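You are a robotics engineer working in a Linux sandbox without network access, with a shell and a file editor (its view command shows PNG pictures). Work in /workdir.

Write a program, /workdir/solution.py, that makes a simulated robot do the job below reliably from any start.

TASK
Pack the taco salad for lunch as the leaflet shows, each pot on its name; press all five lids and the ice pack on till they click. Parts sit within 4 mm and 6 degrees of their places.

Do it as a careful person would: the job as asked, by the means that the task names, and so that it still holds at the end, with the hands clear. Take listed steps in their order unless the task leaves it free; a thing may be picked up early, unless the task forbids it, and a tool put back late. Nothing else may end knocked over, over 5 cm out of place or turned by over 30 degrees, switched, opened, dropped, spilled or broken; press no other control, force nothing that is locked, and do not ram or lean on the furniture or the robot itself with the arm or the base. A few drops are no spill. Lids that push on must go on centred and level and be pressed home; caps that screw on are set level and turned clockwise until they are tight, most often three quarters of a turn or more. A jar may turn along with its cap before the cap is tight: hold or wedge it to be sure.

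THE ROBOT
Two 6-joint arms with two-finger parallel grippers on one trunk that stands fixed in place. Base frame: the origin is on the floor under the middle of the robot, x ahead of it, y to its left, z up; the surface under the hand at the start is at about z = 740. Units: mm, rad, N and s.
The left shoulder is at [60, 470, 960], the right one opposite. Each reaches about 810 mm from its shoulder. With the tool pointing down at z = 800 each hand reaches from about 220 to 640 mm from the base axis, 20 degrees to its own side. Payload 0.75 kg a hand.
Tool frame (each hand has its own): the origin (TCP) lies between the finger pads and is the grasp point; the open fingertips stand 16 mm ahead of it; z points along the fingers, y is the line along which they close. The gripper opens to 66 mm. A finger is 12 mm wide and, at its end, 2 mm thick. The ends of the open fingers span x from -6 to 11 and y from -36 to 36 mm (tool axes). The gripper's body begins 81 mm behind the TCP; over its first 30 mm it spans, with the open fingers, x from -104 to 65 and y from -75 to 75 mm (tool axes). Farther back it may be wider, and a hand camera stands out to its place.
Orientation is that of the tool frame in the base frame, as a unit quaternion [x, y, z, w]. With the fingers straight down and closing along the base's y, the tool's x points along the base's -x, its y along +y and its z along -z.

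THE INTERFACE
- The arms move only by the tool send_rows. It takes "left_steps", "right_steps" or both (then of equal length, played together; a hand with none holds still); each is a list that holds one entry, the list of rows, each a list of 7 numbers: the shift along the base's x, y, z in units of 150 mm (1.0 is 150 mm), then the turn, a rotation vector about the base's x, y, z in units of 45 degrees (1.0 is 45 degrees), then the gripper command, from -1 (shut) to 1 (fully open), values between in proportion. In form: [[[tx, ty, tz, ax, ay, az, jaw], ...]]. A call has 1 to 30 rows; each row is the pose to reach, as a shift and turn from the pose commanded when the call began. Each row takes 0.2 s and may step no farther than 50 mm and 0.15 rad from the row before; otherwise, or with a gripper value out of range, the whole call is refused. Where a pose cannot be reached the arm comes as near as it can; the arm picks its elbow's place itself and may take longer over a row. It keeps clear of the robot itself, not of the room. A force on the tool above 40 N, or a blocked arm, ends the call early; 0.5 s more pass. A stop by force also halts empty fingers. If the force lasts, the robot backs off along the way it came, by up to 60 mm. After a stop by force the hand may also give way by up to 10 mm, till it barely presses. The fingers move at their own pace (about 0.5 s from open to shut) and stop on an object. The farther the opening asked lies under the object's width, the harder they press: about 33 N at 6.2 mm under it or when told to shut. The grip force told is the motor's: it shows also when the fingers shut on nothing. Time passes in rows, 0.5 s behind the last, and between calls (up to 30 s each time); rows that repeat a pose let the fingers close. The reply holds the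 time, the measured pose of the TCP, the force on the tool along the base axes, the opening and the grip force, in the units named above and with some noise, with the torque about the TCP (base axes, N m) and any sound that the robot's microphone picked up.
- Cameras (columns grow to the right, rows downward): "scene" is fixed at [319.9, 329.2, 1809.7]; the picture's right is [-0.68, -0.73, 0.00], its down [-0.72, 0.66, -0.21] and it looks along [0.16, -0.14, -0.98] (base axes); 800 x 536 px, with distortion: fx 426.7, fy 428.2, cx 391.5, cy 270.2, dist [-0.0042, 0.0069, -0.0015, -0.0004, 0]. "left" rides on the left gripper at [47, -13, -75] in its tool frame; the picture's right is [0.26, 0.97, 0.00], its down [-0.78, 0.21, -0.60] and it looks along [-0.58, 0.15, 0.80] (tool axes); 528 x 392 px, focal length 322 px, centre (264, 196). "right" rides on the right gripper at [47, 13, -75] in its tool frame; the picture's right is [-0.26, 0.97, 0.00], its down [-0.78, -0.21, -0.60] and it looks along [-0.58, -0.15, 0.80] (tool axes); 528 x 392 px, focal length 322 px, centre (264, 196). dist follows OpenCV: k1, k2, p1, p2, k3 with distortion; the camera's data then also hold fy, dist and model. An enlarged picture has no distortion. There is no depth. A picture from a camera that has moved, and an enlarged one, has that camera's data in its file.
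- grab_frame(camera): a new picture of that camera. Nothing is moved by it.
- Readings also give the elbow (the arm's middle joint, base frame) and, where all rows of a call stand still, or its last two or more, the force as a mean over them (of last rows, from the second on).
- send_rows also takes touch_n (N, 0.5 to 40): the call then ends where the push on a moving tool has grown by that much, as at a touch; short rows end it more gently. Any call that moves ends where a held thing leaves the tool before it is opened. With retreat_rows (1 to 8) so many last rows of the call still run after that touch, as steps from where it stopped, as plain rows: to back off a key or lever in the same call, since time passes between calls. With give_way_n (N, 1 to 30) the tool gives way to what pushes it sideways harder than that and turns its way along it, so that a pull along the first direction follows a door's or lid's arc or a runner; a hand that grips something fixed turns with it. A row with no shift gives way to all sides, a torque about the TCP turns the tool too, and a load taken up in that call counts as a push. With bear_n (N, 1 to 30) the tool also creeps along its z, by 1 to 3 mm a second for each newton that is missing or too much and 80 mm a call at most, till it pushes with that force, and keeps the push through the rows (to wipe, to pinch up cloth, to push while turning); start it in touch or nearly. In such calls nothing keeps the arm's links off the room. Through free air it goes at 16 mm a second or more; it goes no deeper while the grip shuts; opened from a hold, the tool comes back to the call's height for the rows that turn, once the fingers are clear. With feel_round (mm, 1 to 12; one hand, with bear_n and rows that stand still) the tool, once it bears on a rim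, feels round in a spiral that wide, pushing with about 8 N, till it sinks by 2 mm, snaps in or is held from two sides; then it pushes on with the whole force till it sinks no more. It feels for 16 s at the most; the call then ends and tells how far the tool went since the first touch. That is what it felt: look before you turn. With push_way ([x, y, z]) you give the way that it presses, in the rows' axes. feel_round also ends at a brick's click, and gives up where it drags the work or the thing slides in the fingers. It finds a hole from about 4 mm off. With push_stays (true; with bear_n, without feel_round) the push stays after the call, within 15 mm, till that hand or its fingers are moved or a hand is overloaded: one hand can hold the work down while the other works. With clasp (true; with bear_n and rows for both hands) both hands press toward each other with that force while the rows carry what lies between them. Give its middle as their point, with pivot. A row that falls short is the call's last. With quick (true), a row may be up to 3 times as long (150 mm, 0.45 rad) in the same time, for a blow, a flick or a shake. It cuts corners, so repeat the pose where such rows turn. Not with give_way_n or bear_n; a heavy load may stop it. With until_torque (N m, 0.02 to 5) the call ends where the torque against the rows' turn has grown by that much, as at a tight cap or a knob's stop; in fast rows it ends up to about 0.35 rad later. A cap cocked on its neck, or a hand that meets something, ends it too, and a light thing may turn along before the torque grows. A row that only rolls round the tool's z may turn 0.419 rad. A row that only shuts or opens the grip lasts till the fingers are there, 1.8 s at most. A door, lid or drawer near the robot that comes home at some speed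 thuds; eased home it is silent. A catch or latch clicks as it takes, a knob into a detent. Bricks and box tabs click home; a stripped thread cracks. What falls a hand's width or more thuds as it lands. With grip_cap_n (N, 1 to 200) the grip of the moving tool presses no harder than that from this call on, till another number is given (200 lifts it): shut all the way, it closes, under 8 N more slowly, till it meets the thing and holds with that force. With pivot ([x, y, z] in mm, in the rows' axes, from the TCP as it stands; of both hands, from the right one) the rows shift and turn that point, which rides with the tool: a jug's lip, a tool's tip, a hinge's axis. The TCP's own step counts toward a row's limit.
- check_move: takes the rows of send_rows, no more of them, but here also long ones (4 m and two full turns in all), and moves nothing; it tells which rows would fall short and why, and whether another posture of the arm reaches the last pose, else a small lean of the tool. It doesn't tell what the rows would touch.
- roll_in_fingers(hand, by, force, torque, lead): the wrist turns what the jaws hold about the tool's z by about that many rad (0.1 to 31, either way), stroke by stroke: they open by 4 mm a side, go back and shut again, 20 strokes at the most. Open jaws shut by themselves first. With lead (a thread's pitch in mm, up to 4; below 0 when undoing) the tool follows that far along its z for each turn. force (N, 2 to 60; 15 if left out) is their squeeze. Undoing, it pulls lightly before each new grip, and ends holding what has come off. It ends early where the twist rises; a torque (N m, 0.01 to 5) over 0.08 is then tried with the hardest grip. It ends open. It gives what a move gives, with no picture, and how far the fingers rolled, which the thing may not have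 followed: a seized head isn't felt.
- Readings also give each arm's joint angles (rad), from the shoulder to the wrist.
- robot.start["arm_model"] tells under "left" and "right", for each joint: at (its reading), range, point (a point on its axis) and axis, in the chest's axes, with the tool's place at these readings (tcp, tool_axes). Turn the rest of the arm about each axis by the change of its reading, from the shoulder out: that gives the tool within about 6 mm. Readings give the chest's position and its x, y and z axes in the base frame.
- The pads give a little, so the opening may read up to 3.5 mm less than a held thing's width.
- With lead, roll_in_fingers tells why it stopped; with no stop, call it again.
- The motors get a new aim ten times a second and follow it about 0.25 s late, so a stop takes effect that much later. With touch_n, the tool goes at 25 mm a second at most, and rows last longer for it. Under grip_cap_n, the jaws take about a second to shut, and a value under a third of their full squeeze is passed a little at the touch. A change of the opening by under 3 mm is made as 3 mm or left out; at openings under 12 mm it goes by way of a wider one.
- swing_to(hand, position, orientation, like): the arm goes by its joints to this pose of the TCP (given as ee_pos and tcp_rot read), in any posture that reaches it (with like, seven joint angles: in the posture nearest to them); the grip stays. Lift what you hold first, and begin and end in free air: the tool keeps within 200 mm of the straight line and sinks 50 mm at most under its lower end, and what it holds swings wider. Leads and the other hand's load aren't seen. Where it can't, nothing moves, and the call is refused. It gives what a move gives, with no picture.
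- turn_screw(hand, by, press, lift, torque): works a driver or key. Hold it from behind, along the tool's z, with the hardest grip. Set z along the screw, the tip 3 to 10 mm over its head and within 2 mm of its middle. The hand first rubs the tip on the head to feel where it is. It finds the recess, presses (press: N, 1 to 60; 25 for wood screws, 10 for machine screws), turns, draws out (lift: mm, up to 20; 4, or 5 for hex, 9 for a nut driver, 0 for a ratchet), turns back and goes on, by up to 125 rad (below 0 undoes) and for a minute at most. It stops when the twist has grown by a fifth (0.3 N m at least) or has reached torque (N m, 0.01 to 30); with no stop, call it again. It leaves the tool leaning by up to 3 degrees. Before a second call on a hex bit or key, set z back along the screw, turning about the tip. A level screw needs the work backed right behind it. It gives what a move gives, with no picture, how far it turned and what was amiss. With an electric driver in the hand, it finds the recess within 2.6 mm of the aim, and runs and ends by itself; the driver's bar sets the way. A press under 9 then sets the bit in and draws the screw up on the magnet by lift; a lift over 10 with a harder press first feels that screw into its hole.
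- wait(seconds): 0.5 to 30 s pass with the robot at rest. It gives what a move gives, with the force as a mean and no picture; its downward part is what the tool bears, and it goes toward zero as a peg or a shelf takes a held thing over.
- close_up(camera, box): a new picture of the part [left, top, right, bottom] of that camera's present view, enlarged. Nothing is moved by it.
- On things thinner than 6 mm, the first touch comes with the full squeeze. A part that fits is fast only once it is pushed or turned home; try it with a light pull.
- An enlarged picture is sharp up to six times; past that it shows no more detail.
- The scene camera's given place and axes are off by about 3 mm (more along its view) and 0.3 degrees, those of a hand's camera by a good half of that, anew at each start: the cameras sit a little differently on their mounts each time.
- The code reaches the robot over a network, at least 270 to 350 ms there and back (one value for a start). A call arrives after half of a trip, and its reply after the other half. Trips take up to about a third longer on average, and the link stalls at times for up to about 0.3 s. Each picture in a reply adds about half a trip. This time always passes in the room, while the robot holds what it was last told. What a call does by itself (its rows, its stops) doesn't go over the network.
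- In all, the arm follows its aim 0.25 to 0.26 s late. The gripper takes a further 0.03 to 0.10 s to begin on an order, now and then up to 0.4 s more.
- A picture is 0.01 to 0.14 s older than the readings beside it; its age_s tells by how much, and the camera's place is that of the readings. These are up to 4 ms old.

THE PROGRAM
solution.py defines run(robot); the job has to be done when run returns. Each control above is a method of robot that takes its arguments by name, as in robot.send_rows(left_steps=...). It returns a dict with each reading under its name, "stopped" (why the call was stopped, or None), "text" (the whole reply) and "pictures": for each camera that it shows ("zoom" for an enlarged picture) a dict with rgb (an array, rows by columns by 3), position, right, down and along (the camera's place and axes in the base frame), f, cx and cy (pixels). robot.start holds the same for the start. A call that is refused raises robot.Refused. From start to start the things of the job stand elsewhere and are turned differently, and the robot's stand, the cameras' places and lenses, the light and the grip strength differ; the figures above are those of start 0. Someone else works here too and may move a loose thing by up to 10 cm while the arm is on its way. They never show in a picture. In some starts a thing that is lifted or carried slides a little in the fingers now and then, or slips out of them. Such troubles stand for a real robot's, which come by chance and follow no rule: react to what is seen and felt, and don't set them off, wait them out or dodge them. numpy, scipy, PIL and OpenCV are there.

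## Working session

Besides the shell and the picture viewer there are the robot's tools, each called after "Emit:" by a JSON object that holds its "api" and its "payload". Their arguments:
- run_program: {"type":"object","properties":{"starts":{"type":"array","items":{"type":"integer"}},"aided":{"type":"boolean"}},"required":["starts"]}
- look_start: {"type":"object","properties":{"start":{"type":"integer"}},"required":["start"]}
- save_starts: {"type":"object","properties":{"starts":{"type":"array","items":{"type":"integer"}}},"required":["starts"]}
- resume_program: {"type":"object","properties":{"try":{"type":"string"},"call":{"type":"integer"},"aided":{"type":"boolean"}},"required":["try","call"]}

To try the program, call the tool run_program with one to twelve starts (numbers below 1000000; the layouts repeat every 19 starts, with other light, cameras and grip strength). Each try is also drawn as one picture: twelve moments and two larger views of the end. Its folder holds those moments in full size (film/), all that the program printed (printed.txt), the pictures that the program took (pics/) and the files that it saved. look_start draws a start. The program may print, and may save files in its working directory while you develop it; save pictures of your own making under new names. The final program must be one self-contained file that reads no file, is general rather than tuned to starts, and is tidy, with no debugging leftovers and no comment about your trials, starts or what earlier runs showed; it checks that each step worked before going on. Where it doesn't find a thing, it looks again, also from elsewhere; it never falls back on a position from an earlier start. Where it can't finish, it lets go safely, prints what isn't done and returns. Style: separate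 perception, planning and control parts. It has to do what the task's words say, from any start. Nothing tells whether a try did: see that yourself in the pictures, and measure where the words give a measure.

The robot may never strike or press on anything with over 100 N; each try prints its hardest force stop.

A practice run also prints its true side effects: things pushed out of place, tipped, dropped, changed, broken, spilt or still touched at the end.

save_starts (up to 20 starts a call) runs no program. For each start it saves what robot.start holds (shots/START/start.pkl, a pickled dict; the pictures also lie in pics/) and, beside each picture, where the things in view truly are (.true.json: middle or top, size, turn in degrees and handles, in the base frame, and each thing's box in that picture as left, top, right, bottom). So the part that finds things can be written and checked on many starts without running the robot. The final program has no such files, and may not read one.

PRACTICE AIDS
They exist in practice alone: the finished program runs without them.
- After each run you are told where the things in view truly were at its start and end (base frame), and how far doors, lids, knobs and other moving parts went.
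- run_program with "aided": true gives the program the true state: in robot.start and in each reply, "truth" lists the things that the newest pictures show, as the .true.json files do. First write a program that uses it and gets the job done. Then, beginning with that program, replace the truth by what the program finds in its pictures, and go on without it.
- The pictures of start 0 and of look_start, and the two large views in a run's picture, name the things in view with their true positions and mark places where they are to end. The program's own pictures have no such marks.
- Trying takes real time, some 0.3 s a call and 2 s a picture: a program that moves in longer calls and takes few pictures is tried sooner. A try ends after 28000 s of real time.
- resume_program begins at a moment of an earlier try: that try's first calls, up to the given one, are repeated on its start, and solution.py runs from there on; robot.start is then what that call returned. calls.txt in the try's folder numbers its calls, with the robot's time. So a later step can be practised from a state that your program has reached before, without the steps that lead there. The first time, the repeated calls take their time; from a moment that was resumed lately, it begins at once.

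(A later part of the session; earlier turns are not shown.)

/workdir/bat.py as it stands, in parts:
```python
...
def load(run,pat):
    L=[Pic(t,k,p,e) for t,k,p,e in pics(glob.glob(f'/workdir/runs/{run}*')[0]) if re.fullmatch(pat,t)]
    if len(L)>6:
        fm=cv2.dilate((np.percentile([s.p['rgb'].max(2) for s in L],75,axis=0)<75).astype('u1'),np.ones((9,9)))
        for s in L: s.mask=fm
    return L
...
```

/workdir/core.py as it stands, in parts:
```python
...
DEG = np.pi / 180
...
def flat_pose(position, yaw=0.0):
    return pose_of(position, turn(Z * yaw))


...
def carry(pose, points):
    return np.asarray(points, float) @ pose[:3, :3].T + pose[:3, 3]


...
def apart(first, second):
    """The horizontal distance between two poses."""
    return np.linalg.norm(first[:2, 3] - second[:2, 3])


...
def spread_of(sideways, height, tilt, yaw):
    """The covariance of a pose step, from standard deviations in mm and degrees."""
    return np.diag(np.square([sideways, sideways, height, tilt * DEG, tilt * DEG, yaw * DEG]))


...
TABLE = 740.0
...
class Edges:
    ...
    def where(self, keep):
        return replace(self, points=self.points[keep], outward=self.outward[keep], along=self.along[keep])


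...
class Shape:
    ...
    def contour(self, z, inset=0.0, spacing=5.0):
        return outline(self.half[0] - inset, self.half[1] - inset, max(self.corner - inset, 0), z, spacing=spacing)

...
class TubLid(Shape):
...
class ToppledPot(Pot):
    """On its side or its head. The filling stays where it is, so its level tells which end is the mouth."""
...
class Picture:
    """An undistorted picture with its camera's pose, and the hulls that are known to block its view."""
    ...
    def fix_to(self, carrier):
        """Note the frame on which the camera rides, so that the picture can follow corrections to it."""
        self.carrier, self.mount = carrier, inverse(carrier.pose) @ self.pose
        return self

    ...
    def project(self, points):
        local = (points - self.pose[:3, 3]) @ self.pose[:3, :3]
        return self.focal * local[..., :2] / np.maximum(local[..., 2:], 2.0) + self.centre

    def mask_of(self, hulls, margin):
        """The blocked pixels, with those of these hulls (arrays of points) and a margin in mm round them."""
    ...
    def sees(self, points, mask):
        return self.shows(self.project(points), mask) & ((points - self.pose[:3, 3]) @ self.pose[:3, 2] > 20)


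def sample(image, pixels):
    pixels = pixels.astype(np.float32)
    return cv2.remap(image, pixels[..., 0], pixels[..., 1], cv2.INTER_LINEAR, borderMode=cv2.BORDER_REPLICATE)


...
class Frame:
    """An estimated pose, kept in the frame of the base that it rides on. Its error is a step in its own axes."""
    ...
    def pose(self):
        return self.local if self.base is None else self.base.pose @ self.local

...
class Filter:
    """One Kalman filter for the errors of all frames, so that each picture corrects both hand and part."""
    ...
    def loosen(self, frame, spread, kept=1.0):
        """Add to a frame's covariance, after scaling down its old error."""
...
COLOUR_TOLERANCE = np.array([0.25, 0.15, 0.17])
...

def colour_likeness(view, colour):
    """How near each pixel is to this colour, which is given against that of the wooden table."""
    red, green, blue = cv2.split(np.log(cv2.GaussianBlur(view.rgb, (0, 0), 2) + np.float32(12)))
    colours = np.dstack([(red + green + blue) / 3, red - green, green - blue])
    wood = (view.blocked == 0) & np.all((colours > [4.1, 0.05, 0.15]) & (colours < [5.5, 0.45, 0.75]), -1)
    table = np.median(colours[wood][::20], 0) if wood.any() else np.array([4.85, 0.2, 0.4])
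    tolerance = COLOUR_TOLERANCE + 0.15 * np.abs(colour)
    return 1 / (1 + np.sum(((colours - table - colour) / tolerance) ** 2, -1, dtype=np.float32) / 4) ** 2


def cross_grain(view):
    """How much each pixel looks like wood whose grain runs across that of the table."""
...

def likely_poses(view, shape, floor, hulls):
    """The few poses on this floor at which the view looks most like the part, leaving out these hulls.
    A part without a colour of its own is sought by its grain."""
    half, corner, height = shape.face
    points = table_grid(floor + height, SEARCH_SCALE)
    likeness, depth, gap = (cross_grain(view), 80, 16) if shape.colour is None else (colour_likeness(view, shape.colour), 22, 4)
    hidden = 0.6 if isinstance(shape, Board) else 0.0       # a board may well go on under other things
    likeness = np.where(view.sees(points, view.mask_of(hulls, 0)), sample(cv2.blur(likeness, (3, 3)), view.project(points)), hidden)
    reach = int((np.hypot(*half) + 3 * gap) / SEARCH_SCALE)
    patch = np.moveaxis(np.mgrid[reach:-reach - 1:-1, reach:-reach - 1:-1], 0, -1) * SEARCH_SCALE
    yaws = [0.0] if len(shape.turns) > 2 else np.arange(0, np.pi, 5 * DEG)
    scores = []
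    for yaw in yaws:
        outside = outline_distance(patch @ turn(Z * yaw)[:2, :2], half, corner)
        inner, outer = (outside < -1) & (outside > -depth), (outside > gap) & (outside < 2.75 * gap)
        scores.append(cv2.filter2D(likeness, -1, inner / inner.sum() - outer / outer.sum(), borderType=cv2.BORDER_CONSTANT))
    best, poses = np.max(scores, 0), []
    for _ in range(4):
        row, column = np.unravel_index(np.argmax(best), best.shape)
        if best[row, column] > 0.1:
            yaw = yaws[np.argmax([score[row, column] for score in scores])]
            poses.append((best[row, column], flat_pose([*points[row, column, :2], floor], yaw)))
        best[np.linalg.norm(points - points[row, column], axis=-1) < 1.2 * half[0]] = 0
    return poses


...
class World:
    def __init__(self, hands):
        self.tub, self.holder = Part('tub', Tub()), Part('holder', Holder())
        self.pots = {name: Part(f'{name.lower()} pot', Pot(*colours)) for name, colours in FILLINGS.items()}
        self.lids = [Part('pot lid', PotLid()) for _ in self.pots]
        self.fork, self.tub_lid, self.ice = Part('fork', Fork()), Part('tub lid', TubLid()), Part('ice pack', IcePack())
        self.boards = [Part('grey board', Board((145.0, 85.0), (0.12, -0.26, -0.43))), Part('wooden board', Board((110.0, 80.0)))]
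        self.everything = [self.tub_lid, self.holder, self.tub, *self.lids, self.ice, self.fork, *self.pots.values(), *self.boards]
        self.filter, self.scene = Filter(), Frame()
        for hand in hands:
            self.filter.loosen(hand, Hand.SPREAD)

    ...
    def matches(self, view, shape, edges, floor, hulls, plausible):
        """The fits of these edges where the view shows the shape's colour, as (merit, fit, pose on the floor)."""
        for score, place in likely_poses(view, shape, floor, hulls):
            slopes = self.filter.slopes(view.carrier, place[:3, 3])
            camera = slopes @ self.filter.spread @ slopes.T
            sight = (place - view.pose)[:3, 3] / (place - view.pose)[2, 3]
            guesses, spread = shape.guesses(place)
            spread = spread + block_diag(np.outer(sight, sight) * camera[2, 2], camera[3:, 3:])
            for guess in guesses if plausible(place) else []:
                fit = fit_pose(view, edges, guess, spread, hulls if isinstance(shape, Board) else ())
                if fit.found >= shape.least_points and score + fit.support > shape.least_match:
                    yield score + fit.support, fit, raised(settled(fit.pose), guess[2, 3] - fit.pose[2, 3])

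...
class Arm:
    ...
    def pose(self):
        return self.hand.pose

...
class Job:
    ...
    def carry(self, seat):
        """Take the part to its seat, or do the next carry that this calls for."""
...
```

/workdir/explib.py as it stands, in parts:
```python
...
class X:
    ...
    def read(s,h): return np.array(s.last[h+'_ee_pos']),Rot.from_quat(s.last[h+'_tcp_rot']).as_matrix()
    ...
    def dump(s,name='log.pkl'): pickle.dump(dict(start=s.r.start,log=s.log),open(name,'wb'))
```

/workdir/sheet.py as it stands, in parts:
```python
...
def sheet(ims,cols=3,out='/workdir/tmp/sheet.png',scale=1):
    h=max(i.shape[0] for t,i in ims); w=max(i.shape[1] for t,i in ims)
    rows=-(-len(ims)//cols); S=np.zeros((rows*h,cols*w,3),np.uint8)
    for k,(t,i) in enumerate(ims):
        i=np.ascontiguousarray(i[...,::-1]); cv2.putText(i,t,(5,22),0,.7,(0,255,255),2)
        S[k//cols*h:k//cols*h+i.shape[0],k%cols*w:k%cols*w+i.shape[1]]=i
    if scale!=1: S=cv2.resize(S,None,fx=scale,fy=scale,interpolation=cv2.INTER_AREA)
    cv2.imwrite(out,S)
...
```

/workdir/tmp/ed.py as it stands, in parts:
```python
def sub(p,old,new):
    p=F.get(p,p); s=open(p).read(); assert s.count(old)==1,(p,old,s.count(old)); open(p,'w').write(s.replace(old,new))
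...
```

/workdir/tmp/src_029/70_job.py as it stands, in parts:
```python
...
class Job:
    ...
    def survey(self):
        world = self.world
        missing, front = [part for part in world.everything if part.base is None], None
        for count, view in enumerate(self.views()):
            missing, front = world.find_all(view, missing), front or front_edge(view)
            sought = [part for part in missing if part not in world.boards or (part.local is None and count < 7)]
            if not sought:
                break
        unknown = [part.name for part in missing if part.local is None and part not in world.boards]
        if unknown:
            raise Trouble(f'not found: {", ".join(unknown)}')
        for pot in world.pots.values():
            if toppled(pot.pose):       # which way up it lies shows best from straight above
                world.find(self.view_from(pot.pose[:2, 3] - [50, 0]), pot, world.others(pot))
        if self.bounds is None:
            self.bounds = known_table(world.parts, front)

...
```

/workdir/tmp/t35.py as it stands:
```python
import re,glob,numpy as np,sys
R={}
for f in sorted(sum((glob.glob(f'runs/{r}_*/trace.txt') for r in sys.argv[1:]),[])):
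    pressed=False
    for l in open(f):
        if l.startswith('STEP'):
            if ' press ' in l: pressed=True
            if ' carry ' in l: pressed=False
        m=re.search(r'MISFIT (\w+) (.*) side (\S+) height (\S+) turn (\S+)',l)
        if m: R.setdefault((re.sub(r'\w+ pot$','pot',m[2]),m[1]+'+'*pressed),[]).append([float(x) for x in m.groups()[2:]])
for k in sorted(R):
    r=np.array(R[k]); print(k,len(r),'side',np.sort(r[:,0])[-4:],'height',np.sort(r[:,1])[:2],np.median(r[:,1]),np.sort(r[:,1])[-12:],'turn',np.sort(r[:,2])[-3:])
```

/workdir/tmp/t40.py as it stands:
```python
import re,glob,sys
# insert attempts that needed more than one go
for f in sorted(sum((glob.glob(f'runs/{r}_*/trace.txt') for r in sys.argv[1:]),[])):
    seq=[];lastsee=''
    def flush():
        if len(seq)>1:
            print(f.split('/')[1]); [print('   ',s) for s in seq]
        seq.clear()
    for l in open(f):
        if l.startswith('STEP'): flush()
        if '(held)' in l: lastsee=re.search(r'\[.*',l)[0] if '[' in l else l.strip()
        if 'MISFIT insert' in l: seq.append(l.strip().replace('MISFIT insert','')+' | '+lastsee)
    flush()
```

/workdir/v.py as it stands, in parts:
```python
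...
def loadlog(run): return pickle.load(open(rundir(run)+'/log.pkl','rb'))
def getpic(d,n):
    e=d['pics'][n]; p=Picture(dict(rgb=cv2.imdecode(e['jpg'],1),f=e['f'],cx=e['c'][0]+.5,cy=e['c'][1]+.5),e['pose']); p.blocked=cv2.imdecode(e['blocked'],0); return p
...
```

```bash
cd /workdir && cp core.py tmp/core_030.py && cp -r src tmp/src_030 && grep -n "colour\b" src/*.py | grep -v "def colour_likeness" | cut -c1-200; cat r; cat tmp/ed.py; grep -n "colour" mock.py dev.py
```

```text
src/10_geometry.py:4:Perception finds the parts by their colour and fits models of their edges to the pictures; one filter keeps
src/20_shapes.py:133:    colour = None                   # against the table: log brightness, log red / green, log green / blue
src/20_shapes.py:135:    least_match = 1.0               # of colour and edges together, out of 2, for it to count as found
src/20_shapes.py:140:        """The half sizes, the corner radius and the height of the patch that shows its colour from above."""
src/20_shapes.py:144:        """The poses from which to start a fit where the part's colour shows at this one, and their covariance."""
src/20_shapes.py:165:    colour, large = (-0.62, -0.25, -0.44), True
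src/20_shapes.py:199:    colour, large = (-0.43, 0.45, 0.85), True
src/20_shapes.py:231:    colour, least_match = (0.6, -0.2, -0.38), 1.15
src/20_shapes.py:246:    def __init__(self, colour, tint=None):
src/20_shapes.py:247:        self.colour, self.tint = colour, tint
src/20_shapes.py:288:    colour = (0.17, -0.71, -0.69)
src/20_shapes.py:298:    colour = (-0.28, -1.29, -0.38)
src/20_shapes.py:327:    colour, large = (0.13, -0.29, 0.22), True
src/20_shapes.py:347:    def __init__(self, half, colour=None):
src/20_shapes.py:348:        self.half, self.colour = half, colour
src/20_shapes.py:351:        look = ('light', 0, 5) if self.colour is None else ('cool', -1, 12)
src/40_finding.py:55:    """How near each pixel is to this colour, which is given against that of the wooden table."""
src/40_finding.py:60:    tolerance = COLOUR_TOLERANCE + 0.15 * np.abs(colour)
src/40_finding.py:61:    return 1 / (1 + np.sum(((colours - table - colour) / tolerance) ** 2, -1, dtype=np.float32) / 4) ** 2
src/40_finding.py:75:    A part without a colour of its own is sought by its grain."""
src/40_finding.py:78:    likeness, depth, gap = (cross_grain(view), 80, 16) if shape.colour is None else (colour_likeness(view, shape.colour), 22, 4)
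src/45_sight.py:200:        """The fits of these edges where the view shows the shape's colour, as (merit, fit, pose on the floor)."""
#!/bin/bash
cd /workdir; cat src/*.py > core.py; PYTHONPATH=/workdir:$PYTHONPATH python3 "$@"
def sub(p,old,new):
    p=F.get(p,p); s=open(p).read(); assert s.count(old)==1,(p,old,s.count(old)); open(p,'w').write(s.replace(old,new))
def between(p,a,b,new):
    p=F.get(p,p); s=open(p).read(); i=s.index(a); j=s.index(b,i) if b else len(s); open(p,'w').write(s[:i]+new+s[j:])
import glob
F={f.split('/')[-1][:2]:f for f in glob.glob('/workdir/src/*.py')}
```

```bash
cd /workdir && python3 - <<'E'
exec(open('tmp/ed.py').read())
sub('20',"    colour = None                   # against the table: log brightness, log red / green, log green / blue\n",
 "    colour = None                   # against the table: log brightness, log red / green, log green / blue\n    sheen = None                    # its colour where the light glances off it, if that differs much\n")
sub('20',"colour, large = (-0.43, 0.45, 0.85), True","colour, sheen, large = (-0.37, 0.44, 0.82), (-0.17, 0.34, 0.25), True")
sub('20',"    colour = (0.17, -0.71, -0.69)\n","    colour, sheen = (-0.1, -0.95, -0.76), (0.19, -0.64, -0.68)\n")
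sub('20',"    colour = (-0.28, -1.29, -0.38)\n","    colour, sheen = (-0.28, -1.29, -0.38), (-0.1, -0.75, -0.32)\n")
sub('40',"""    likeness, depth, gap = (cross_grain(view), 80, 16) if shape.colour is None else (colour_likeness(view, shape.colour), 22, 4)
""","""    layers = [colour_likeness(view, colour) for colour in (shape.colour, shape.sheen) if colour]
    layers, depth, gap = (layers, 22, 4) if layers else ([cross_grain(view)], 80, 16)
""")
sub('40',"""    likeness = np.where(view.sees(points, view.mask_of(hulls, 0)), sample(cv2.blur(likeness, (3, 3)), view.project(points)), hidden)
""","""    seen, pixels = view.sees(points, view.mask_of(hulls, 0)), view.project(points)
    layers = [np.where(seen, sample(cv2.blur(layer, (3, 3)), pixels), hidden) for layer in layers]
""")
sub('40',"""        scores.append(cv2.filter2D(likeness, -1, inner / inner.sum() - outer / outer.sum(), borderType=cv2.BORDER_CONSTANT))
""","""        template = inner / inner.sum() - outer / outer.sum()
        scores.append(np.max([cv2.filter2D(layer, -1, template, borderType=cv2.BORDER_CONSTANT) for layer in layers], 0))
""")
E
cat > tmp/t50.py <<'E'
"old against new finder on the logged views of each run's first survey: ./r tmp/t50.py PATTERN OUT"
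from v import *
import glob,importlib.util
spec=importlib.util.spec_from_file_location('old','tmp/core_030.py'); old=importlib.util.module_from_spec(spec); sys.modules['old']=old; spec.loader.exec_module(old)
out=[]
for run in sorted(sum((glob.glob('runs/'+x) for x in sys.argv[1].split(',')),[])):
    try: d=loadlog(run.split('/')[1])
    except Exception: continue
    first=min([n for n,e in d['pics'].items() if e['state'] is not None]+[110])
    true={}
    for f in d['fits']:
        if f[1] in('tub lid','fork','ice pack') and f[8]>60 and f[7]>.85*f[8] and d['pics'][f[0]]['state'] is not None: true.setdefault(f[1],f[6])
    if '131' in run: true={'tub lid':flat_pose([635,-283,740],8*DEG),'fork':flat_pose([348,-151,747],-114*DEG),'ice pack':flat_pose([339,-294,747],70*DEG)}
    for n in sorted(n for n in d['pics'] if n<first and n>2):
        e=d['pics'][n]; rgb=cv2.imdecode(e['jpg'],1)
        if rgb.shape[1]<1000: continue
        for name in ('tub_lid','fork','ice'):
            res=[]
            for M in (old,core):
                p=M.Picture(dict(rgb=rgb,f=e['f'],cx=e['c'][0]+.5,cy=e['c'][1]+.5),e['pose']); p.blocked=cv2.imdecode(e['blocked'],0); p.rough=True
                w=M.World([]); w.scene.local=p.pose; w.filter.loosen(w.scene,spread_of(4,8,.35,.35) if p.pose[2,3]>1250 else spread_of(5,5,3,4)); p.fix_to(w.scene); part=getattr(w,name)
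                o=list(w.matches(p,part.shape,part.shape,TABLE if part.shape.large else TABLE+5,[],lambda q:True))
                b=max(o,key=lambda x:x[0]) if o else None
                res.append(b and (round(float(b[0]),2),round(b[1].support,2),round(apart(b[2],true[part.name])) if part.name in true else -1))
            out.append((run[5:],n,name,*res))
    pickle.dump(out,open(sys.argv[2],'wb'))
E
./r -c pass
(OMP_NUM_THREADS=1 PYTHONPATH=/workdir timeout 560 python3 tmp/t50.py '030_*,021_*' tmp/t50a.pkl &
 OMP_NUM_THREADS=1 PYTHONPATH=/workdir timeout 560 python3 tmp/t50.py '029_*,026_*,020_*' tmp/t50b.pkl; wait)
cat > tmp/t51.py <<'E'
import pickle,collections
D=pickle.load(open('tmp/t50a.pkl','rb'))+pickle.load(open('tmp/t50b.pkl','rb'))
k=lambda r:'miss' if not r else 'ok' if r[2]<45 else 'FALSE'
print(len({x[0] for x in D}),'runs',sorted(collections.Counter((x[2],k(x[3]),k(x[4])) for x in D).items()))
for x in D:
    if k(x[3])!=k(x[4]) or k(x[4])=='FALSE': print(x)
E
python3 tmp/t51.py
```

```text
Traceback (most recent call last):
Traceback (most recent call last):
  File "/workdir/tmp/t50.py", line 2, in <module>
    from v import *
  File "/workdir/tmp/t50.py", line 2, in <module>
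    from v import *
  File "/workdir/v.py", line 2, in <module>
    from off import *
  File "/workdir/v.py", line 2, in <module>
    from off import *
  File "/workdir/off.py", line 3, in <module>
    from core import *
  File "/workdir/off.py", line 3, in <module>
    from core import *
  File "/workdir/core.py", line 14, in <module>
    import cv2
  File "/workdir/core.py", line 14, in <module>
    import cv2
ModuleNotFoundError: No module named 'cv2'
ModuleNotFoundError: No module named 'cv2'
Traceback (most recent call last):
  File "/workdir/tmp/t51.py", line 2, in <module>
    D=pickle.load(open('tmp/t50a.pkl','rb'))+pickle.load(open('tmp/t50b.pkl','rb'))
                  ~~~~^^^^^^^^^^^^^^^^^^^^^
FileNotFoundError: [Errno 2] No such file or directory: 'tmp/t50a.pkl'
```

```bash
cd /workdir && export PYTHONPATH=/workdir:$PYTHONPATH OMP_NUM_THREADS=1
(timeout 560 python3 tmp/t50.py '030_*,021_*' tmp/t50a.pkl &
 timeout 560 python3 tmp/t50.py '029_*,026_*,020_*' tmp/t50b.pkl; wait); python3 tmp/t51.py | head -70
```

```text
60 runs [(('fork', 'miss', 'miss'), 25), (('fork', 'miss', 'ok'), 7), (('fork', 'ok', 'miss'), 1), (('fork', 'ok', 'ok'), 60), (('ice', 'miss', 'miss'), 27), (('ice', 'ok', 'ok'), 66), (('tub_lid', 'miss', 'miss'), 24), (('tub_lid', 'miss', 'ok'), 6), (('tub_lid', 'ok', 'ok'), 63)]
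('021_start65', 9, 'tub_lid', None, (1.33, 0.92, -1))
('021_start65', 82, 'tub_lid', None, (1.32, 0.91, -1))
('030_start131', 9, 'fork', None, (1.44, 0.92, 13))
('030_start131', 20, 'fork', None, (1.42, 0.89, 11))
('030_start131', 28, 'tub_lid', None, (1.42, 0.99, 18))
('030_start131', 33, 'fork', None, (1.38, 0.87, 16))
('030_start131', 47, 'tub_lid', None, (1.22, 0.88, 6))
('030_start131', 47, 'fork', None, (1.37, 0.83, 15))
('030_start131', 57, 'tub_lid', None, (1.28, 0.96, 19))
('030_start131', 62, 'fork', None, (1.37, 0.87, 12))
('030_start131', 76, 'fork', None, (1.37, 0.85, 16))
('030_start131', 87, 'fork', None, (1.37, 0.88, 15))
('030_start131', 109, 'tub_lid', None, (1.2, 0.98, 18))
('020_start46', 25, 'fork', (1.28, 1.0, 19), None)
```

```bash
cd /workdir && cat > tmp/t52.py <<'E'
"recall of the finder for all parts in logged hand scans and scene scans of first surveys"
from v import *
import glob
out=[]
for run in sorted(sum((glob.glob('runs/'+x) for x in sys.argv[1].split(',')),[])):
    try: d=loadlog(run.split('/')[1])
    except Exception: continue
    first=min([n for n,e in d['pics'].items() if e['state'] is not None]+[110])
    w=World([]); true={}
    for ev in d['events']:
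        if ev[0]=='put' and ev[1]<=first and ev[3] is None: true.setdefault(ev[2],ev[4])
    if '131' in run: true[0]=flat_pose([635,-283,740],8*DEG)
    for n in sorted(n for n in d['pics'] if n<first and n>2):
        e=d['pics'][n]; rgb=cv2.imdecode(e['jpg'],1)
        if rgb.shape[1]<1000: continue
        p=getpic(d,n); p.rough=True; hand=p.pose[2,3]<1200 and p.blocked.mean()>.45
        w=World([]); w.scene.local=p.pose; w.filter.loosen(w.scene,spread_of(4,8,.35,.35) if not hand else spread_of(5,5,3,4)); p.fix_to(w.scene)
        for i,part in enumerate(w.everything):
            if i not in true or i in(4,5,6) or i>12: continue
            P=carry(true[i],part.shape.contour(part.shape.height)[0]); ok=p.sees(P,p.blocked); u=p.project(P[ok]).astype(int)
            vis=ok.mean()*(np.mean(p.rgb[u[:,1],u[:,0]].max(1)>48) if ok.any() and i!=1 else 1)
            o=list(w.matches(p,part.shape,part.shape,TABLE if part.shape.large else TABLE+5,[],lambda q:True))
            b=max(o,key=lambda x:x[0]) if o else None
            dist=b and min(apart(b[2],true[j]) for j in ([i] if i!=3 else [3,4,5,6]) if j in true)
            out.append((run[5:],n,part.name,hand,round(float(vis),2),b and (round(float(b[0]),2),round(b[1].support,2),round(dist))))
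    pickle.dump(out,open(sys.argv[2],'wb'))
E
export PYTHONPATH=/workdir:$PYTHONPATH OMP_NUM_THREADS=1
(timeout 560 python3 tmp/t52.py '030_*,021_*' tmp/t52a.pkl &
 timeout 560 python3 tmp/t52.py '029_*,026_*,020_*' tmp/t52b.pkl; wait)
cat > tmp/t53.py <<'E'
import pickle,collections,numpy as np
D=pickle.load(open('tmp/t52a.pkl','rb'))+pickle.load(open('tmp/t52b.pkl','rb'))
print(len({x[0] for x in D}),'runs')
for name in sorted({x[2] for x in D}):
    S=[x for x in D if x[2]==name]; V=[x for x in S if x[4]>.93]; ok=[x for x in V if x[5] and x[5][2]<45]
    print(f'{name:11s} visible {len(V)} found {len(ok)} lowest merits',np.sort([x[5][0] for x in ok])[:5],'\n    missed',[(x[0][9:],x[1],'hand'*x[3]) for x in V if not x[5]],'\n    false',[(x[0][9:],x[1],x[4],x[5]) for x in S if x[5] and x[5][2]>=45])
E
python3 tmp/t53.py
```

```text
60 runsTraceback (most recent call last):
  File "/workdir/tmp/t53.py", line 6, in <module>
    print(f'{name:11s} visible {len(V)} found {len(ok)} lowest merits',np.sort([x[5][0] for x in ok])[:5],'\n    missed',[(x[0][9:],x[1],'hand'*x[3]) for x in V if not x[5]],'\n    false',[(x[0][9:],x[1],x[4],x[5]) for x in S if x[5] and x[5][2]>=45])
                                                                                                                                         ~~~~~~^~~~~
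TypeError: can't multiply sequence by non-int of type 'numpy.bool'
```

```bash
cd /workdir && sed -i "s/'hand'\*x\[3\]/'H'*int(x[3])/" tmp/t53.py && python3 tmp/t53.py | cut -c1-600
```

```text
60 runs
beans pot   visible 68 found 65 lowest merits [0.76 0.82 0.92 0.93 0.93] 
    missed [('57', 11, ''), ('62', 11, ''), ('85', 14, '')] 
    false []
cheese pot  visible 69 found 69 lowest merits [1.05 1.06 1.13 1.22 1.24] 
    missed [] 
    false []
fork        visible 64 found 64 lowest merits [1.37 1.37 1.37 1.37 1.38] 
    missed [] 
    false [('65', 42, 0.79, (1.68, 1.0, 46))]
holder      visible 76 found 76 lowest merits [1.18 1.21 1.21 1.22 1.43] 
    missed [] 
    false []
ice pack    visible 65 found 63 lowest merits [1.32 1.36 1.42 1.44 1.44] 
    missed [('65', 9, ''), ('65', 82, '')] 
    false []
mince pot   visible 69 found 68 lowest merits [1.02 1.04 1.08 1.11 1.11] 
    missed [('131', 76, '')] 
    false []
pot lid     visible 74 found 72 lowest merits [1.26 1.36 1.38 1.39 1.39] 
    missed [('65', 9, ''), ('65', 82, '')] 
    false []
tomato pot  visible 71 found 71 lowest merits [0.96 0.98 1.04 1.05 1.1 ] 
    missed [] 
    false []
tub         visible 60 found 60 lowest merits [1.13 1.16 1.18 1.19 1.21] 
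    missed [] 
    false []
tub lid     visible 64 found 64 lowest merits [1.22 1.32 1.33 1.4  1.42] 
    missed [] 
    false []
```

```bash
cd /workdir && cat > tmp/t54.py <<'E'
from v import *
D=pickle.load(open('tmp/t52a.pkl','rb'))+pickle.load(open('tmp/t52b.pkl','rb')); ims=[]
for x in D:
    if x[2] in('beans pot','mince pot','tomato pot') and x[4]>.93 and (not x[5] or x[5][0]<1.03):
        d=loadlog(x[0]); p=getpic(d,x[1]); w=World([]); i=[q.name for q in w.everything].index(x[2]); part=w.everything[i]
        T=next(ev[4] for ev in d['events'] if ev[0]=='put' and ev[2]==i); u=p.project(carry(T,Z*30)).astype(int)
        L=likely_poses(p,part.shape,TABLE+5,[]); near=[round(float(s),2) for s,q in L if apart(q,T)<30]
        red,green,blue=cv2.split(np.log(cv2.GaussianBlur(p.rgb,(0,0),2)+np.float32(12))); C=np.dstack([(red+green+blue)/3,red-green,green-blue])
        wood=(p.blocked==0)&np.all((C>[4.1,.05,.15])&(C<[5.5,.45,.75]),-1); table=np.median(C[wood][::20],0)
        print(x,near,np.median(C[u[1]-12:u[1]+12,u[0]-12:u[0]+12].reshape(-1,3),0)-table)
        ims.append((f'{x[0][9:]}:{x[1]}',cv2.resize(cv2.getRectSubPix(p.rgb,(140,140),tuple(map(float,u))),None,fx=1.8,fy=1.8)))
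sheet(ims,6)
E
./r tmp/t54.py
```

```text
('021_start57', 11, 'beans pot', np.False_, 1.0, None) [0.29] [-0.85  0.24 -0.26]
('021_start60', 11, 'beans pot', np.False_, 1.0, (0.93, 0.59, 2)) [0.34] [-0.91  0.3  -0.23]
('021_start62', 11, 'beans pot', np.False_, 1.0, None) [] [-0.18 -0.03 -0.11]
('021_start73', 11, 'beans pot', np.False_, 1.0, (0.94, 0.65, 4)) [0.29] [-0.76  0.23 -0.23]
('021_start73', 11, 'tomato pot', np.False_, 1.0, (0.98, 0.71, 5)) [0.27] [-0.3   0.6  -0.12]
('021_start79', 14, 'mince pot', np.False_, 1.0, (1.02, 0.49, 2)) [0.53] [-0.58  0.18  0.18]
('030_start117', 14, 'beans pot', np.False_, 1.0, (0.92, 0.58, 4)) [0.34] [-0.91  0.33 -0.26]
('030_start120', 11, 'tomato pot', np.False_, 1.0, (0.96, 0.67, 6)) [0.29] [-0.38  0.67 -0.03]
('030_start122', 11, 'beans pot', np.False_, 1.0, (0.98, 0.64, 1)) [0.34] [-0.86  0.29 -0.23]
('030_start131', 76, 'mince pot', np.False_, 1.0, None) [] [-0.34  0.11 -0.  ]
('030_start134', 14, 'beans pot', np.False_, 1.0, (0.95, 0.61, 1)) [0.34] [-0.91  0.32 -0.24]
('020_start41', 11, 'beans pot', np.False_, 1.0, (0.93, 0.63, 6)) [0.3] [-0.71  0.25 -0.24]
('020_start51', 14, 'beans pot', np.False_, 1.0, (1.02, 0.68, 7)) [0.33] [-0.82  0.3  -0.26]
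('020_start56', 11, 'beans pot', np.False_, 1.0, (0.94, 0.59, 8)) [0.34] [-0.84  0.28 -0.23]
('026_start85', 14, 'beans pot', np.False_, 1.0, None) [] [-0.3  -0.23 -0.46]
('026_start89', 11, 'beans pot', np.False_, 1.0, (0.82, 0.54, 3)) [0.28] [-0.74  0.26 -0.3 ]
('026_start93', 11, 'beans pot', np.False_, 1.0, (0.93, 0.63, 1)) [0.3] [-0.79  0.27 -0.3 ]
('026_start94', 11, 'beans pot', np.False_, 1.0, (0.99, 0.7, 6)) [0.29] [-0.82  0.25 -0.28]
('026_start98', 11, 'beans pot', np.False_, 0.96, (0.76, 0.42, 3)) [0.34] [-0.89  0.3  -0.22]
('029_start110', 11, 'beans pot', np.False_, 1.0, (0.96, 0.61, 9)) [0.35] [-0.69  0.23 -0.32]
('029_start99', 14, 'beans pot', np.False_, 1.0, (0.96, 0.62, 6)) [0.33] [-0.89  0.32 -0.24]
```

View /workdir/tmp/sheet.png

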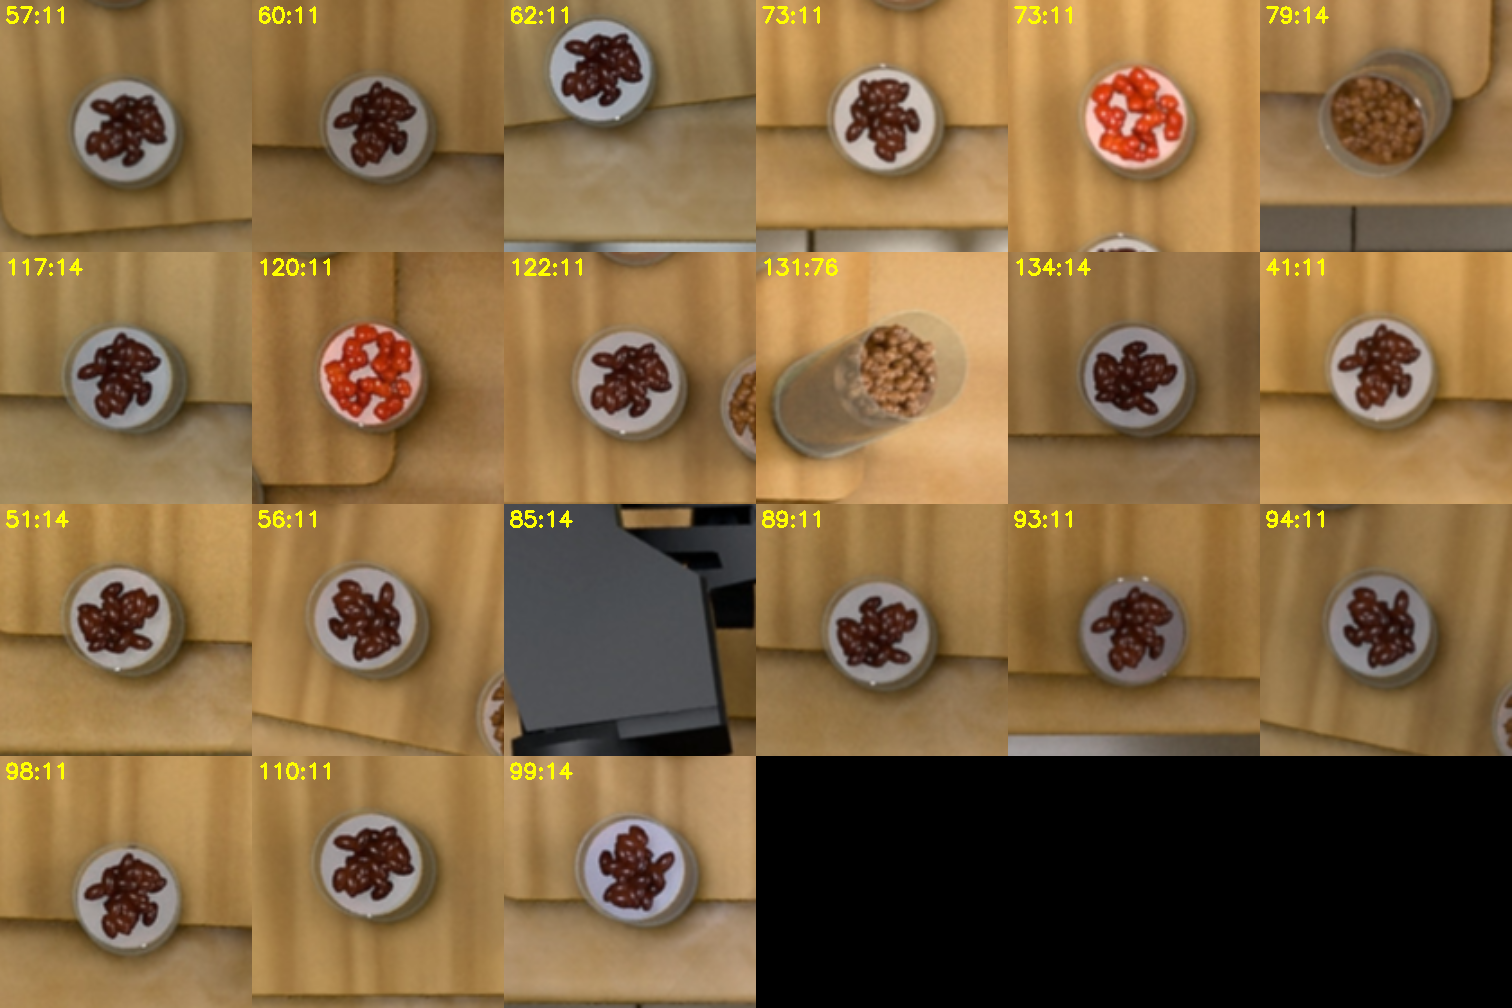

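```bash
cd /workdir && python3 - <<'E'
exec(open('tmp/ed.py').read())
sub('40','''def colour_likeness(view, colour):''','''def colour_likeness(view, colour, leniency=1):''')
sub('40',"tolerance = COLOUR_TOLERANCE + 0.15 * np.abs(colour)","tolerance = leniency * (COLOUR_TOLERANCE + 0.15 * np.abs(colour))")
sub('40',"def likely_poses(view, shape, floor, hulls):","def likely_poses(view, shape, floor, hulls, leniency):")
sub('40',"[colour_likeness(view, colour) for colour in (shape.colour, shape.sheen) if colour]","[colour_likeness(view, colour, scale) for colour in (shape.colour, shape.sheen) if colour for scale in {1, leniency}]")
sub('45',"likely_poses(view, shape, floor, hulls):","likely_poses(view, shape, floor, hulls, self.leniency):")
sub('45',"        self.filter, self.scene = Filter(), Frame()\n","        self.filter, self.scene = Filter(), Frame()\n        self.leniency = 1           # by how much a colour may be farther off than usual in a search\n")
sub('70',"""        unknown = [part.name for part in missing""","""        world.leniency = 2 if sought else 1
        unknown = [part.name for part in missing""")
E
sed -n '/def survey/,/def calibrate/p' src/70_job.py
cat > tmp/t55.py <<'E'
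"leniency: would it have found the tub lid of 131 with the old colour? and false finds with the true part masked"
from v import *
import glob
def setup(d,n):
    p=getpic(d,n); p.rough=True; w=World([]); w.scene.local=p.pose; w.filter.loosen(w.scene,spread_of(5,5,3,4) if p.blocked.mean()>.45 else spread_of(4,8,.35,.35)); p.fix_to(w.scene); return p,w
d=loadlog('030_start131')
for n in (28,57,109):
    for len_ in (1,2,3):
        p,w=setup(d,n); w.leniency=len_; s=TubLid(); s.colour,s.sheen=(-0.43,0.45,0.85),None
        print(n,len_,[(round(float(m),2),round(f.support,2),q[:2,3].round()) for m,f,q in w.matches(p,s,s,TABLE,[],lambda q:True)][:2])
tot=0; bad=[]
for run in sorted(glob.glob('runs/030_*')+glob.glob('runs/029_*')):
    d=loadlog(run.split('/')[1]); first=min([n for n,e in d['pics'].items() if e['state'] is not None]+[110]); true={}
    for ev in d['events']:
        if ev[0]=='put' and ev[1]<=first and ev[3] is None: true.setdefault(ev[2],ev[4])
    if len(true)<14: continue
    for n in sorted(n for n in d['pics'] if 4<n<first)[:2]:
        p,w=setup(d,n); w.leniency=2
        hulls=[h for i,T in true.items() if i<13 for h in w.everything[i].shape.hulls(T)]
        for i in (0,1,2,3,7,8,9,10,11,12):
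            part=w.everything[i]; shapes=[part.shape]+([ToppledPot(part.shape.tint)] if i>8 else []); tot+=1
            for s in shapes:
                o=[(round(float(m),2),round(f.support,2),q[:2,3].round().tolist()) for m,f,q in w.matches(p,s,s,TABLE if s.large else TABLE+5,hulls,lambda q:True)]
                if o: bad.append((run[5:],n,part.name,type(s).__name__,max(o)))
print(tot,len(bad)); [print(b) for b in bad[:25]]
E
timeout 570 ./r tmp/t55.py
```

```text
    def survey(self):
        world = self.world
        missing, front = [part for part in world.everything if part.base is None], None
        for count, view in enumerate(self.views()):
            missing, front = world.find_all(view, missing), front or front_edge(view)
            sought = [part for part in missing if part not in world.boards or (part.local is None and count < 7)]
            if not sought:
                break
        world.leniency = 2 if sought else 1
        unknown = [part.name for part in missing if part.local is None and part not in world.boards]
        if unknown:
            raise Trouble(f'not found: {", ".join(unknown)}')
        for pot in world.pots.values():
            if toppled(pot.pose):       # which way up it lies shows best from straight above
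                world.find(self.view_from(pot.pose[:2, 3] - [50, 0]), pot, world.others(pot))
        if self.bounds is None:
            self.bounds = known_table(world.parts, front)

    def calibrate(self):
28 1 []
28 2 [(1.18, 0.99, array([ 625., -298.])), (1.18, 0.99, array([ 625., -298.]))]
28 3 []
57 1 []
57 2 []
57 3 []
109 1 []
109 2 []
109 3 []
270 26
('029_start104', 14, 'mince pot', 'Pot', (0.76, 0.33, [297.0, 462.0]))
('029_start104', 20, 'mince pot', 'Pot', (0.93, 0.44, [528.0, 293.0]))
('029_start104', 20, 'cheese pot', 'Pot', (0.82, 0.44, [528.0, 293.0]))
('029_start105', 9, 'fork', 'Fork', (1.43, 1.0, [295.0, -120.0]))
('029_start105', 9, 'mince pot', 'Pot', (0.8, 0.37, [826.0, 551.0]))
('029_start107', 9, 'mince pot', 'Pot', (0.83, 0.39, [612.0, 138.0]))
('029_start107', 9, 'cheese pot', 'Pot', (0.79, 0.39, [612.0, 138.0]))
('029_start110', 11, 'fork', 'Fork', (1.45, 1.0, [331.0, -220.0]))
('029_start110', 11, 'mince pot', 'ToppledPot', (1.3, 0.82, [202.0, -213.0]))
('029_start113', 11, 'beans pot', 'ToppledPot', (1.11, 0.61, [473.0, 6.0]))
('029_start114', 11, 'mince pot', 'Pot', (0.86, 0.33, [637.0, 58.0]))
('029_start115', 9, 'fork', 'Fork', (1.33, 1.0, [440.0, -58.0]))
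('029_start116', 14, 'fork', 'Fork', (1.43, 1.0, [289.0, -89.0]))
('029_start99', 14, 'fork', 'Fork', (1.32, 1.0, [305.0, -154.0]))
('029_start99', 14, 'mince pot', 'Pot', (0.77, 0.32, [538.0, -66.0]))
('030_start117', 14, 'fork', 'Fork', (1.3, 1.0, [414.0, -123.0]))
('030_start120', 11, 'fork', 'Fork', (1.29, 1.0, [344.0, -121.0]))
('030_start122', 11, 'fork', 'Fork', (1.27, 1.0, [365.0, -116.0]))
('030_start123', 11, 'fork', 'Fork', (1.35, 1.0, [289.0, -2.0]))
('030_start123', 17, 'mince pot', 'Pot', (0.97, 0.48, [533.0, 293.0]))
('030_start123', 17, 'cheese pot', 'Pot', (0.93, 0.48, [533.0, 293.0]))
('030_start127', 14, 'fork', 'Fork', (1.32, 0.96, [363.0, -145.0]))
('030_start130', 14, 'fork', 'Fork', (1.31, 1.0, [313.0, -165.0]))
('030_start131', 9, 'fork', 'Fork', (1.36, 0.92, [354.0, -163.0]))
('030_start133', 14, 'mince pot', 'Pot', (0.84, 0.4, [590.0, 56.0]))
```

```bash
cd /workdir && python3 - <<'E'
exec(open('tmp/ed.py').read())
sub('40','''def colour_likeness(view, colour, leniency=1):''','''def colour_likeness(view, colour, scale=1):''')
sub('40',"tolerance = leniency * (","tolerance = scale * (")
sub('40',"floor, hulls, leniency):","floor, hulls, lenient):")
sub('40',"for scale in {1, leniency}]","for scale in range(1, 2 + lenient)]")
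sub('45',"self.leniency):","self.lenient):")
sub('45',"        self.leniency = 1           # by how much a colour may be farther off than usual in a search\n","        self.lenient = False        # after a vain search, the next one asks less of colour and more of edges\n")
sub('45',"and score + fit.support > shape.least_match:","and fit.support > max(shape.least_match - score, 0.7 * self.lenient):")
sub('70',"world.leniency = 2 if sought else 1","world.lenient = bool(sought)")
E
sed -i 's/w.leniency=len_/w.lenient=len_>1/; s/w.leniency=2/w.lenient=True/; s/(1,2,3):/(1,2):/; s/for i in (0,1,2,3,7,8,9/for i in (0,1,2,3,7,9/' tmp/t55.py; timeout 570 ./r tmp/t55.py | cut -c1-120; sed -n '/^def likely_poses/,/^def front_edge/p' src/40_finding.py
python3 tmp/t35.py 030 | cut -c1-220; python3 tmp/t40.py 030 | cut -c1-170
```

```text
28 1 []
28 2 [(1.18, 0.99, array([ 625., -298.])), (1.18, 0.99, array([ 625., -298.]))]
57 1 []
57 2 []
109 1 []
109 2 []
243 1
('029_start110', 11, 'mince pot', 'ToppledPot', (1.3, 0.82, [202.0, -213.0]))
def likely_poses(view, shape, floor, hulls, lenient):
    """The few poses on this floor at which the view looks most like the part, leaving out these hulls.
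    A part without a colour of its own is sought by its grain."""
    half, corner, height = shape.face
    points = table_grid(floor + height, SEARCH_SCALE)
    layers = [colour_likeness(view, colour, scale) for colour in (shape.colour, shape.sheen) if colour for scale in range(1, 2 + lenient)]
    layers, depth, gap = (layers, 22, 4) if layers else ([cross_grain(view)], 80, 16)
    hidden = 0.6 if isinstance(shape, Board) else 0.0       # a board may well go on under other things
    seen, pixels = view.sees(points, view.mask_of(hulls, 0)), view.project(points)
    layers = [np.where(seen, sample(cv2.blur(layer, (3, 3)), pixels), hidden) for layer in layers]
    reach = int((np.hypot(*half) + 3 * gap) / SEARCH_SCALE)
    patch = np.moveaxis(np.mgrid[reach:-reach - 1:-1, reach:-reach - 1:-1], 0, -1) * SEARCH_SCALE
    yaws = [0.0] if len(shape.turns) > 2 else np.arange(0, np.pi, 5 * DEG)
    scores = []
    for yaw in yaws:
        outside = outline_distance(patch @ turn(Z * yaw)[:2, :2], half, corner)
        inner, outer = (outside < -1) & (outside > -depth), (outside > gap) & (outside < 2.75 * gap)
        template = inner / inner.sum() - outer / outer.sum()
        scores.append(np.max([cv2.filter2D(layer, -1, template, borderType=cv2.BORDER_CONSTANT) for layer in layers], 0))
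    best, poses = np.max(scores, 0), []
    for _ in range(4):
        row, column = np.unravel_index(np.argmax(best), best.shape)
        if best[row, column] > 0.1:
            yaw = yaws[np.argmax([score[row, column] for score in scores])]
            poses.append((best[row, column], flat_pose([*points[row, column, :2], floor], yaw)))
        best[np.linalg.norm(points - points[row, column], axis=-1) < 1.2 * half[0]] = 0
    return poses


def front_edge(view):
('fork', 'insert') 11 side [1.8 1.8 1.8 1.9] height [-1.1 -0.5] 0.3 [-1.1 -0.5 -0.4 -0.   0.2  0.3  0.8  1.1  1.2  1.3  3.6] turn [0.4 0.5 0.6]
('fork', 'inspect') 11 side [1.8 1.9 2.2 2.2] height [-0.3 -0.2] 0.7 [-0.3 -0.2 -0.2  0.5  0.5  0.7  0.7  0.8  0.8  1.1  3.6] turn [1.3 1.6 1.8]
('holder', 'insert') 11 side [0.9 1.1 1.5 1.6] height [-1.3 -1.3] 0.2 [-1.3 -1.3 -0.4 -0.4  0.2  0.2  0.4  0.6  0.9  0.9  1.5] turn [0.3 0.3 0.4]
('holder', 'inspect') 11 side [1.5 2.  2.1 2.2] height [-0.5 -0.2] 0.2 [-0.5 -0.2 -0.1  0.   0.   0.2  0.3  0.4  0.4  0.5  0.6] turn [0.2 0.2 0.4]
('ice pack', 'insert') 11 side [0.7 0.7 0.8 0.8] height [-1.4 -1.4] -1.2 [-1.4 -1.4 -1.3 -1.3 -1.3 -1.2 -1.  -0.7 -0.3 -0.3  1.2] turn [0.2 0.3 0.4]
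('ice pack', 'inspect') 11 side [0.9 1.  1.4 1.8] height [-4.  -0.5] 0.3 [-4.  -0.5 -0.2 -0.1  0.3  0.3  0.5  0.9  1.1  1.8  2.2] turn [1.6 1.8 2.6]
('pot', 'insert') 44 side [2.1 2.2 2.3 2.3] height [-1.2 -1. ] 0.15000000000000002 [0.4 0.5 0.5 0.6 0.7 0.8 0.8 1.  1.1 1.1 1.1 1.2] turn [0.4 0.5 1.1]
('pot', 'inspect') 44 side [1.4 1.5 1.7 1.7] height [-0.3 -0.3] 0.2 [0.5 0.5 0.5 0.6 0.6 0.6 0.8 0.8 0.8 0.9 1.  1. ] turn [0.9 1.  1.1]
('pot lid', 'insert') 44 side [1.7 1.7 1.8 2.1] height [-1.2 -1.1] -0.25 [0.  0.1 0.1 0.1 0.1 0.2 0.2 0.3 0.4 0.5 0.6 0.7] turn [0.5 0.6 1.1]
('pot lid', 'inspect') 44 side [1.6 1.7 1.7 1.7] height [-0.9 -0.8] 0.0 [0.3 0.4 0.4 0.4 0.5 0.5 0.5 0.5 0.6 0.6 0.6 1.3] turn [0.5 0.6 0.6]
('tub lid', 'insert') 11 side [1.3 1.6 1.7 2.1] height [-0.3  0.2] 0.8 [-0.3  0.2  0.2  0.2  0.6  0.8  0.9  1.1  1.1  1.3  1.3] turn [0.4 0.5 0.5]
('tub lid', 'inspect') 11 side [0.9 1.6 1.8 2.1] height [-0.3  0.9] 1.2 [-0.3  0.9  1.   1.1  1.2  1.2  1.3  1.3  1.6  1.7  1.8] turn [0.5 0.5 0.5]
```

```bash
cd /workdir && grep -H "MISFIT.*fork" runs/030_*/trace.txt | cut -c10-90; f=$(grep -l "MISFIT inspect fork.*height 3.6" runs/030_*/trace.txt); echo $f; awk '/STEP.*carry fork/{p=1} /STEP.*carry tub lid/{p=0} p' $f | grep -v " set z" | tail -22 | cut -c1-150
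```

```text
start117/trace.txt:  #639 MISFIT insert fork side 0.9 height 0.8 turn 0.2
start117/trace.txt:  #646 MISFIT inspect fork side 1.5 height 0.7 turn 1.0
start120/trace.txt:  #497 MISFIT insert fork side 1.5 height -0.0 turn 0.4
start120/trace.txt:  #504 MISFIT inspect fork side 1.9 height 0.8 turn 1.8
start122/trace.txt:  #499 MISFIT insert fork side 0.4 height -0.5 turn 0.2
start122/trace.txt:  #506 MISFIT inspect fork side 0.7 height -0.2 turn 0.7
start123/trace.txt:  #534 MISFIT insert fork side 1.8 height 1.2 turn 0.4
start123/trace.txt:  #542 MISFIT inspect fork side 1.8 height 0.8 turn 0.8
start126/trace.txt:  #581 MISFIT insert fork side 1.9 height -1.1 turn 0.4
start126/trace.txt:  #588 MISFIT inspect fork side 2.2 height -0.3 turn 1.0
start127/trace.txt:  #497 MISFIT insert fork side 1.8 height 1.1 turn 0.5
start127/trace.txt:  #504 MISFIT inspect fork side 1.2 height 0.7 turn 1.0
start128/trace.txt:  #488 MISFIT insert fork side 1.1 height 1.3 turn 0.4
start128/trace.txt:  #496 MISFIT inspect fork side 0.4 height 1.1 turn 0.4
start130/trace.txt:  #483 MISFIT insert fork side 1.3 height 0.2 turn 0.3
start130/trace.txt:  #490 MISFIT inspect fork side 2.2 height 0.5 turn 0.9
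start132/trace.txt:  #636 MISFIT insert fork side 1.3 height -0.4 turn 0.6
start132/trace.txt:  #644 MISFIT inspect fork side 0.9 height -0.2 turn 0.5
start133/trace.txt:  #588 MISFIT insert fork side 0.5 height 0.3 turn 0.3
start133/trace.txt:  #596 MISFIT inspect fork side 1.1 height 0.5 turn 1.3
start134/trace.txt:  #608 MISFIT insert fork side 1.8 height 3.6 turn 0.4
start134/trace.txt:  #615 MISFIT inspect fork side 0.8 height 3.6 turn 1.6
runs/030_start134/trace.txt
   #579 see fork True *60/60 [ 0.  -0.9  0.2 -1.2 -0.6 -0.2] -> [440.5 -59.0 749.1 y90 t0.1]
  #585 l low z 774.5 err [ 0.4 -0.4  1.3 -0.1 -0.2  0. ] F [-2.4  2.6 -0.3]
  #586 l low z 770.5 err [ 0.3 -0.5  1.8 -0.2  0.  -0.1] F [-3.6  3.8  1.3]
  #587 l low z 768.9 err [-0.1 -0.3  0.3 -0.1  0.  -0.1] F [-0.2  0.4  0.1]
  #588 l shut -> 11.2
   #590 see fork(held) True 34/38 36/42 *39/42 [ 1.3 -0.3 -2.4  3.8 -1.1  1.4] -> [439.9 -58.8 773.7 y91 t3.6]
   #595 see fork(held) True *38/40 38/41 39/40 [-0.2  0.7 -0.1  0.3 -0.5 -0.1] -> [382.2 186.0 855.9 y-179 t0.4]
   #595 see holder True *111/145 111/144 [ 0.8  0.4 -1.4 -0.4 -0.2 -0.8] -> [533.3 188.9 774.4 y-180 t0.3]
   #598 see fork(held) True *38/40 38/40 39/40 [ 0.1  0.   0.1  0.1  0.2  0. ] -> [533.5 188.6 824.2 y-179 t0.2]
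   #598 see holder True *91/119 91/119 [ 0.5  1.5 -1.  -0.7 -0.5 -0. ] -> [533.4 189.8 774.4 y-179 t0.3]
  #603 l low z 837.2 err [ 0.3 -1.7 -0.5 -0.1  0.  -0.2] F [ 2.2 -2.  -1. ]
  #604 l low z 832.9 err [ 1.6 -0.2  0.3 -0.3 -0.1 -0.1] F [ 1.5 -1.5  0.1]
  #605 l low z 830.1 err [ 1.5 -0.8  1.9 -0.2 -0.4 -0. ] F [ 0.2  1.4  0.6]
  #606 l low z 830.0 err [ 1.6 -0.8  3.2 -0.2 -0.5  0.1] F [ 0.8 -0.5  3.6]
  #607 l push 6 off [ 1.6 -0.8 -0.2 -0.3 -0.1 -0. ] F [ 0.4  0.4  9.3]
   #608 see fork(held) True *39/41 33/38 36/38 [-0.2 -0.1  0.5 -0.  -0.  -0. ] -> [534.6 189.1 807.9 y-180 t0.6]
  #608 MISFIT insert fork side 1.8 height 3.6 turn 0.4
  #609 l push 0 off [-0.1  0.   0.2 -0.   0.1  0.1] F [-3.2  2.3  5.5]
STEP #613 t 1301 inspect fork
   #615 see holder True *315/349 316/349 [ 0.2 -1.2 -0.9 -0.3 -0.3  0.1] -> [533.2 189.1 774.4 y-179 t0.3]
   #615 see fork True *92/92 [-1.2 -0.  -2.2 -0.   1.9 -0.3] -> [533.1 188.5 807.0 y-179 t1.8]
  #615 MISFIT inspect fork side 0.8 height 3.6 turn 1.6
```

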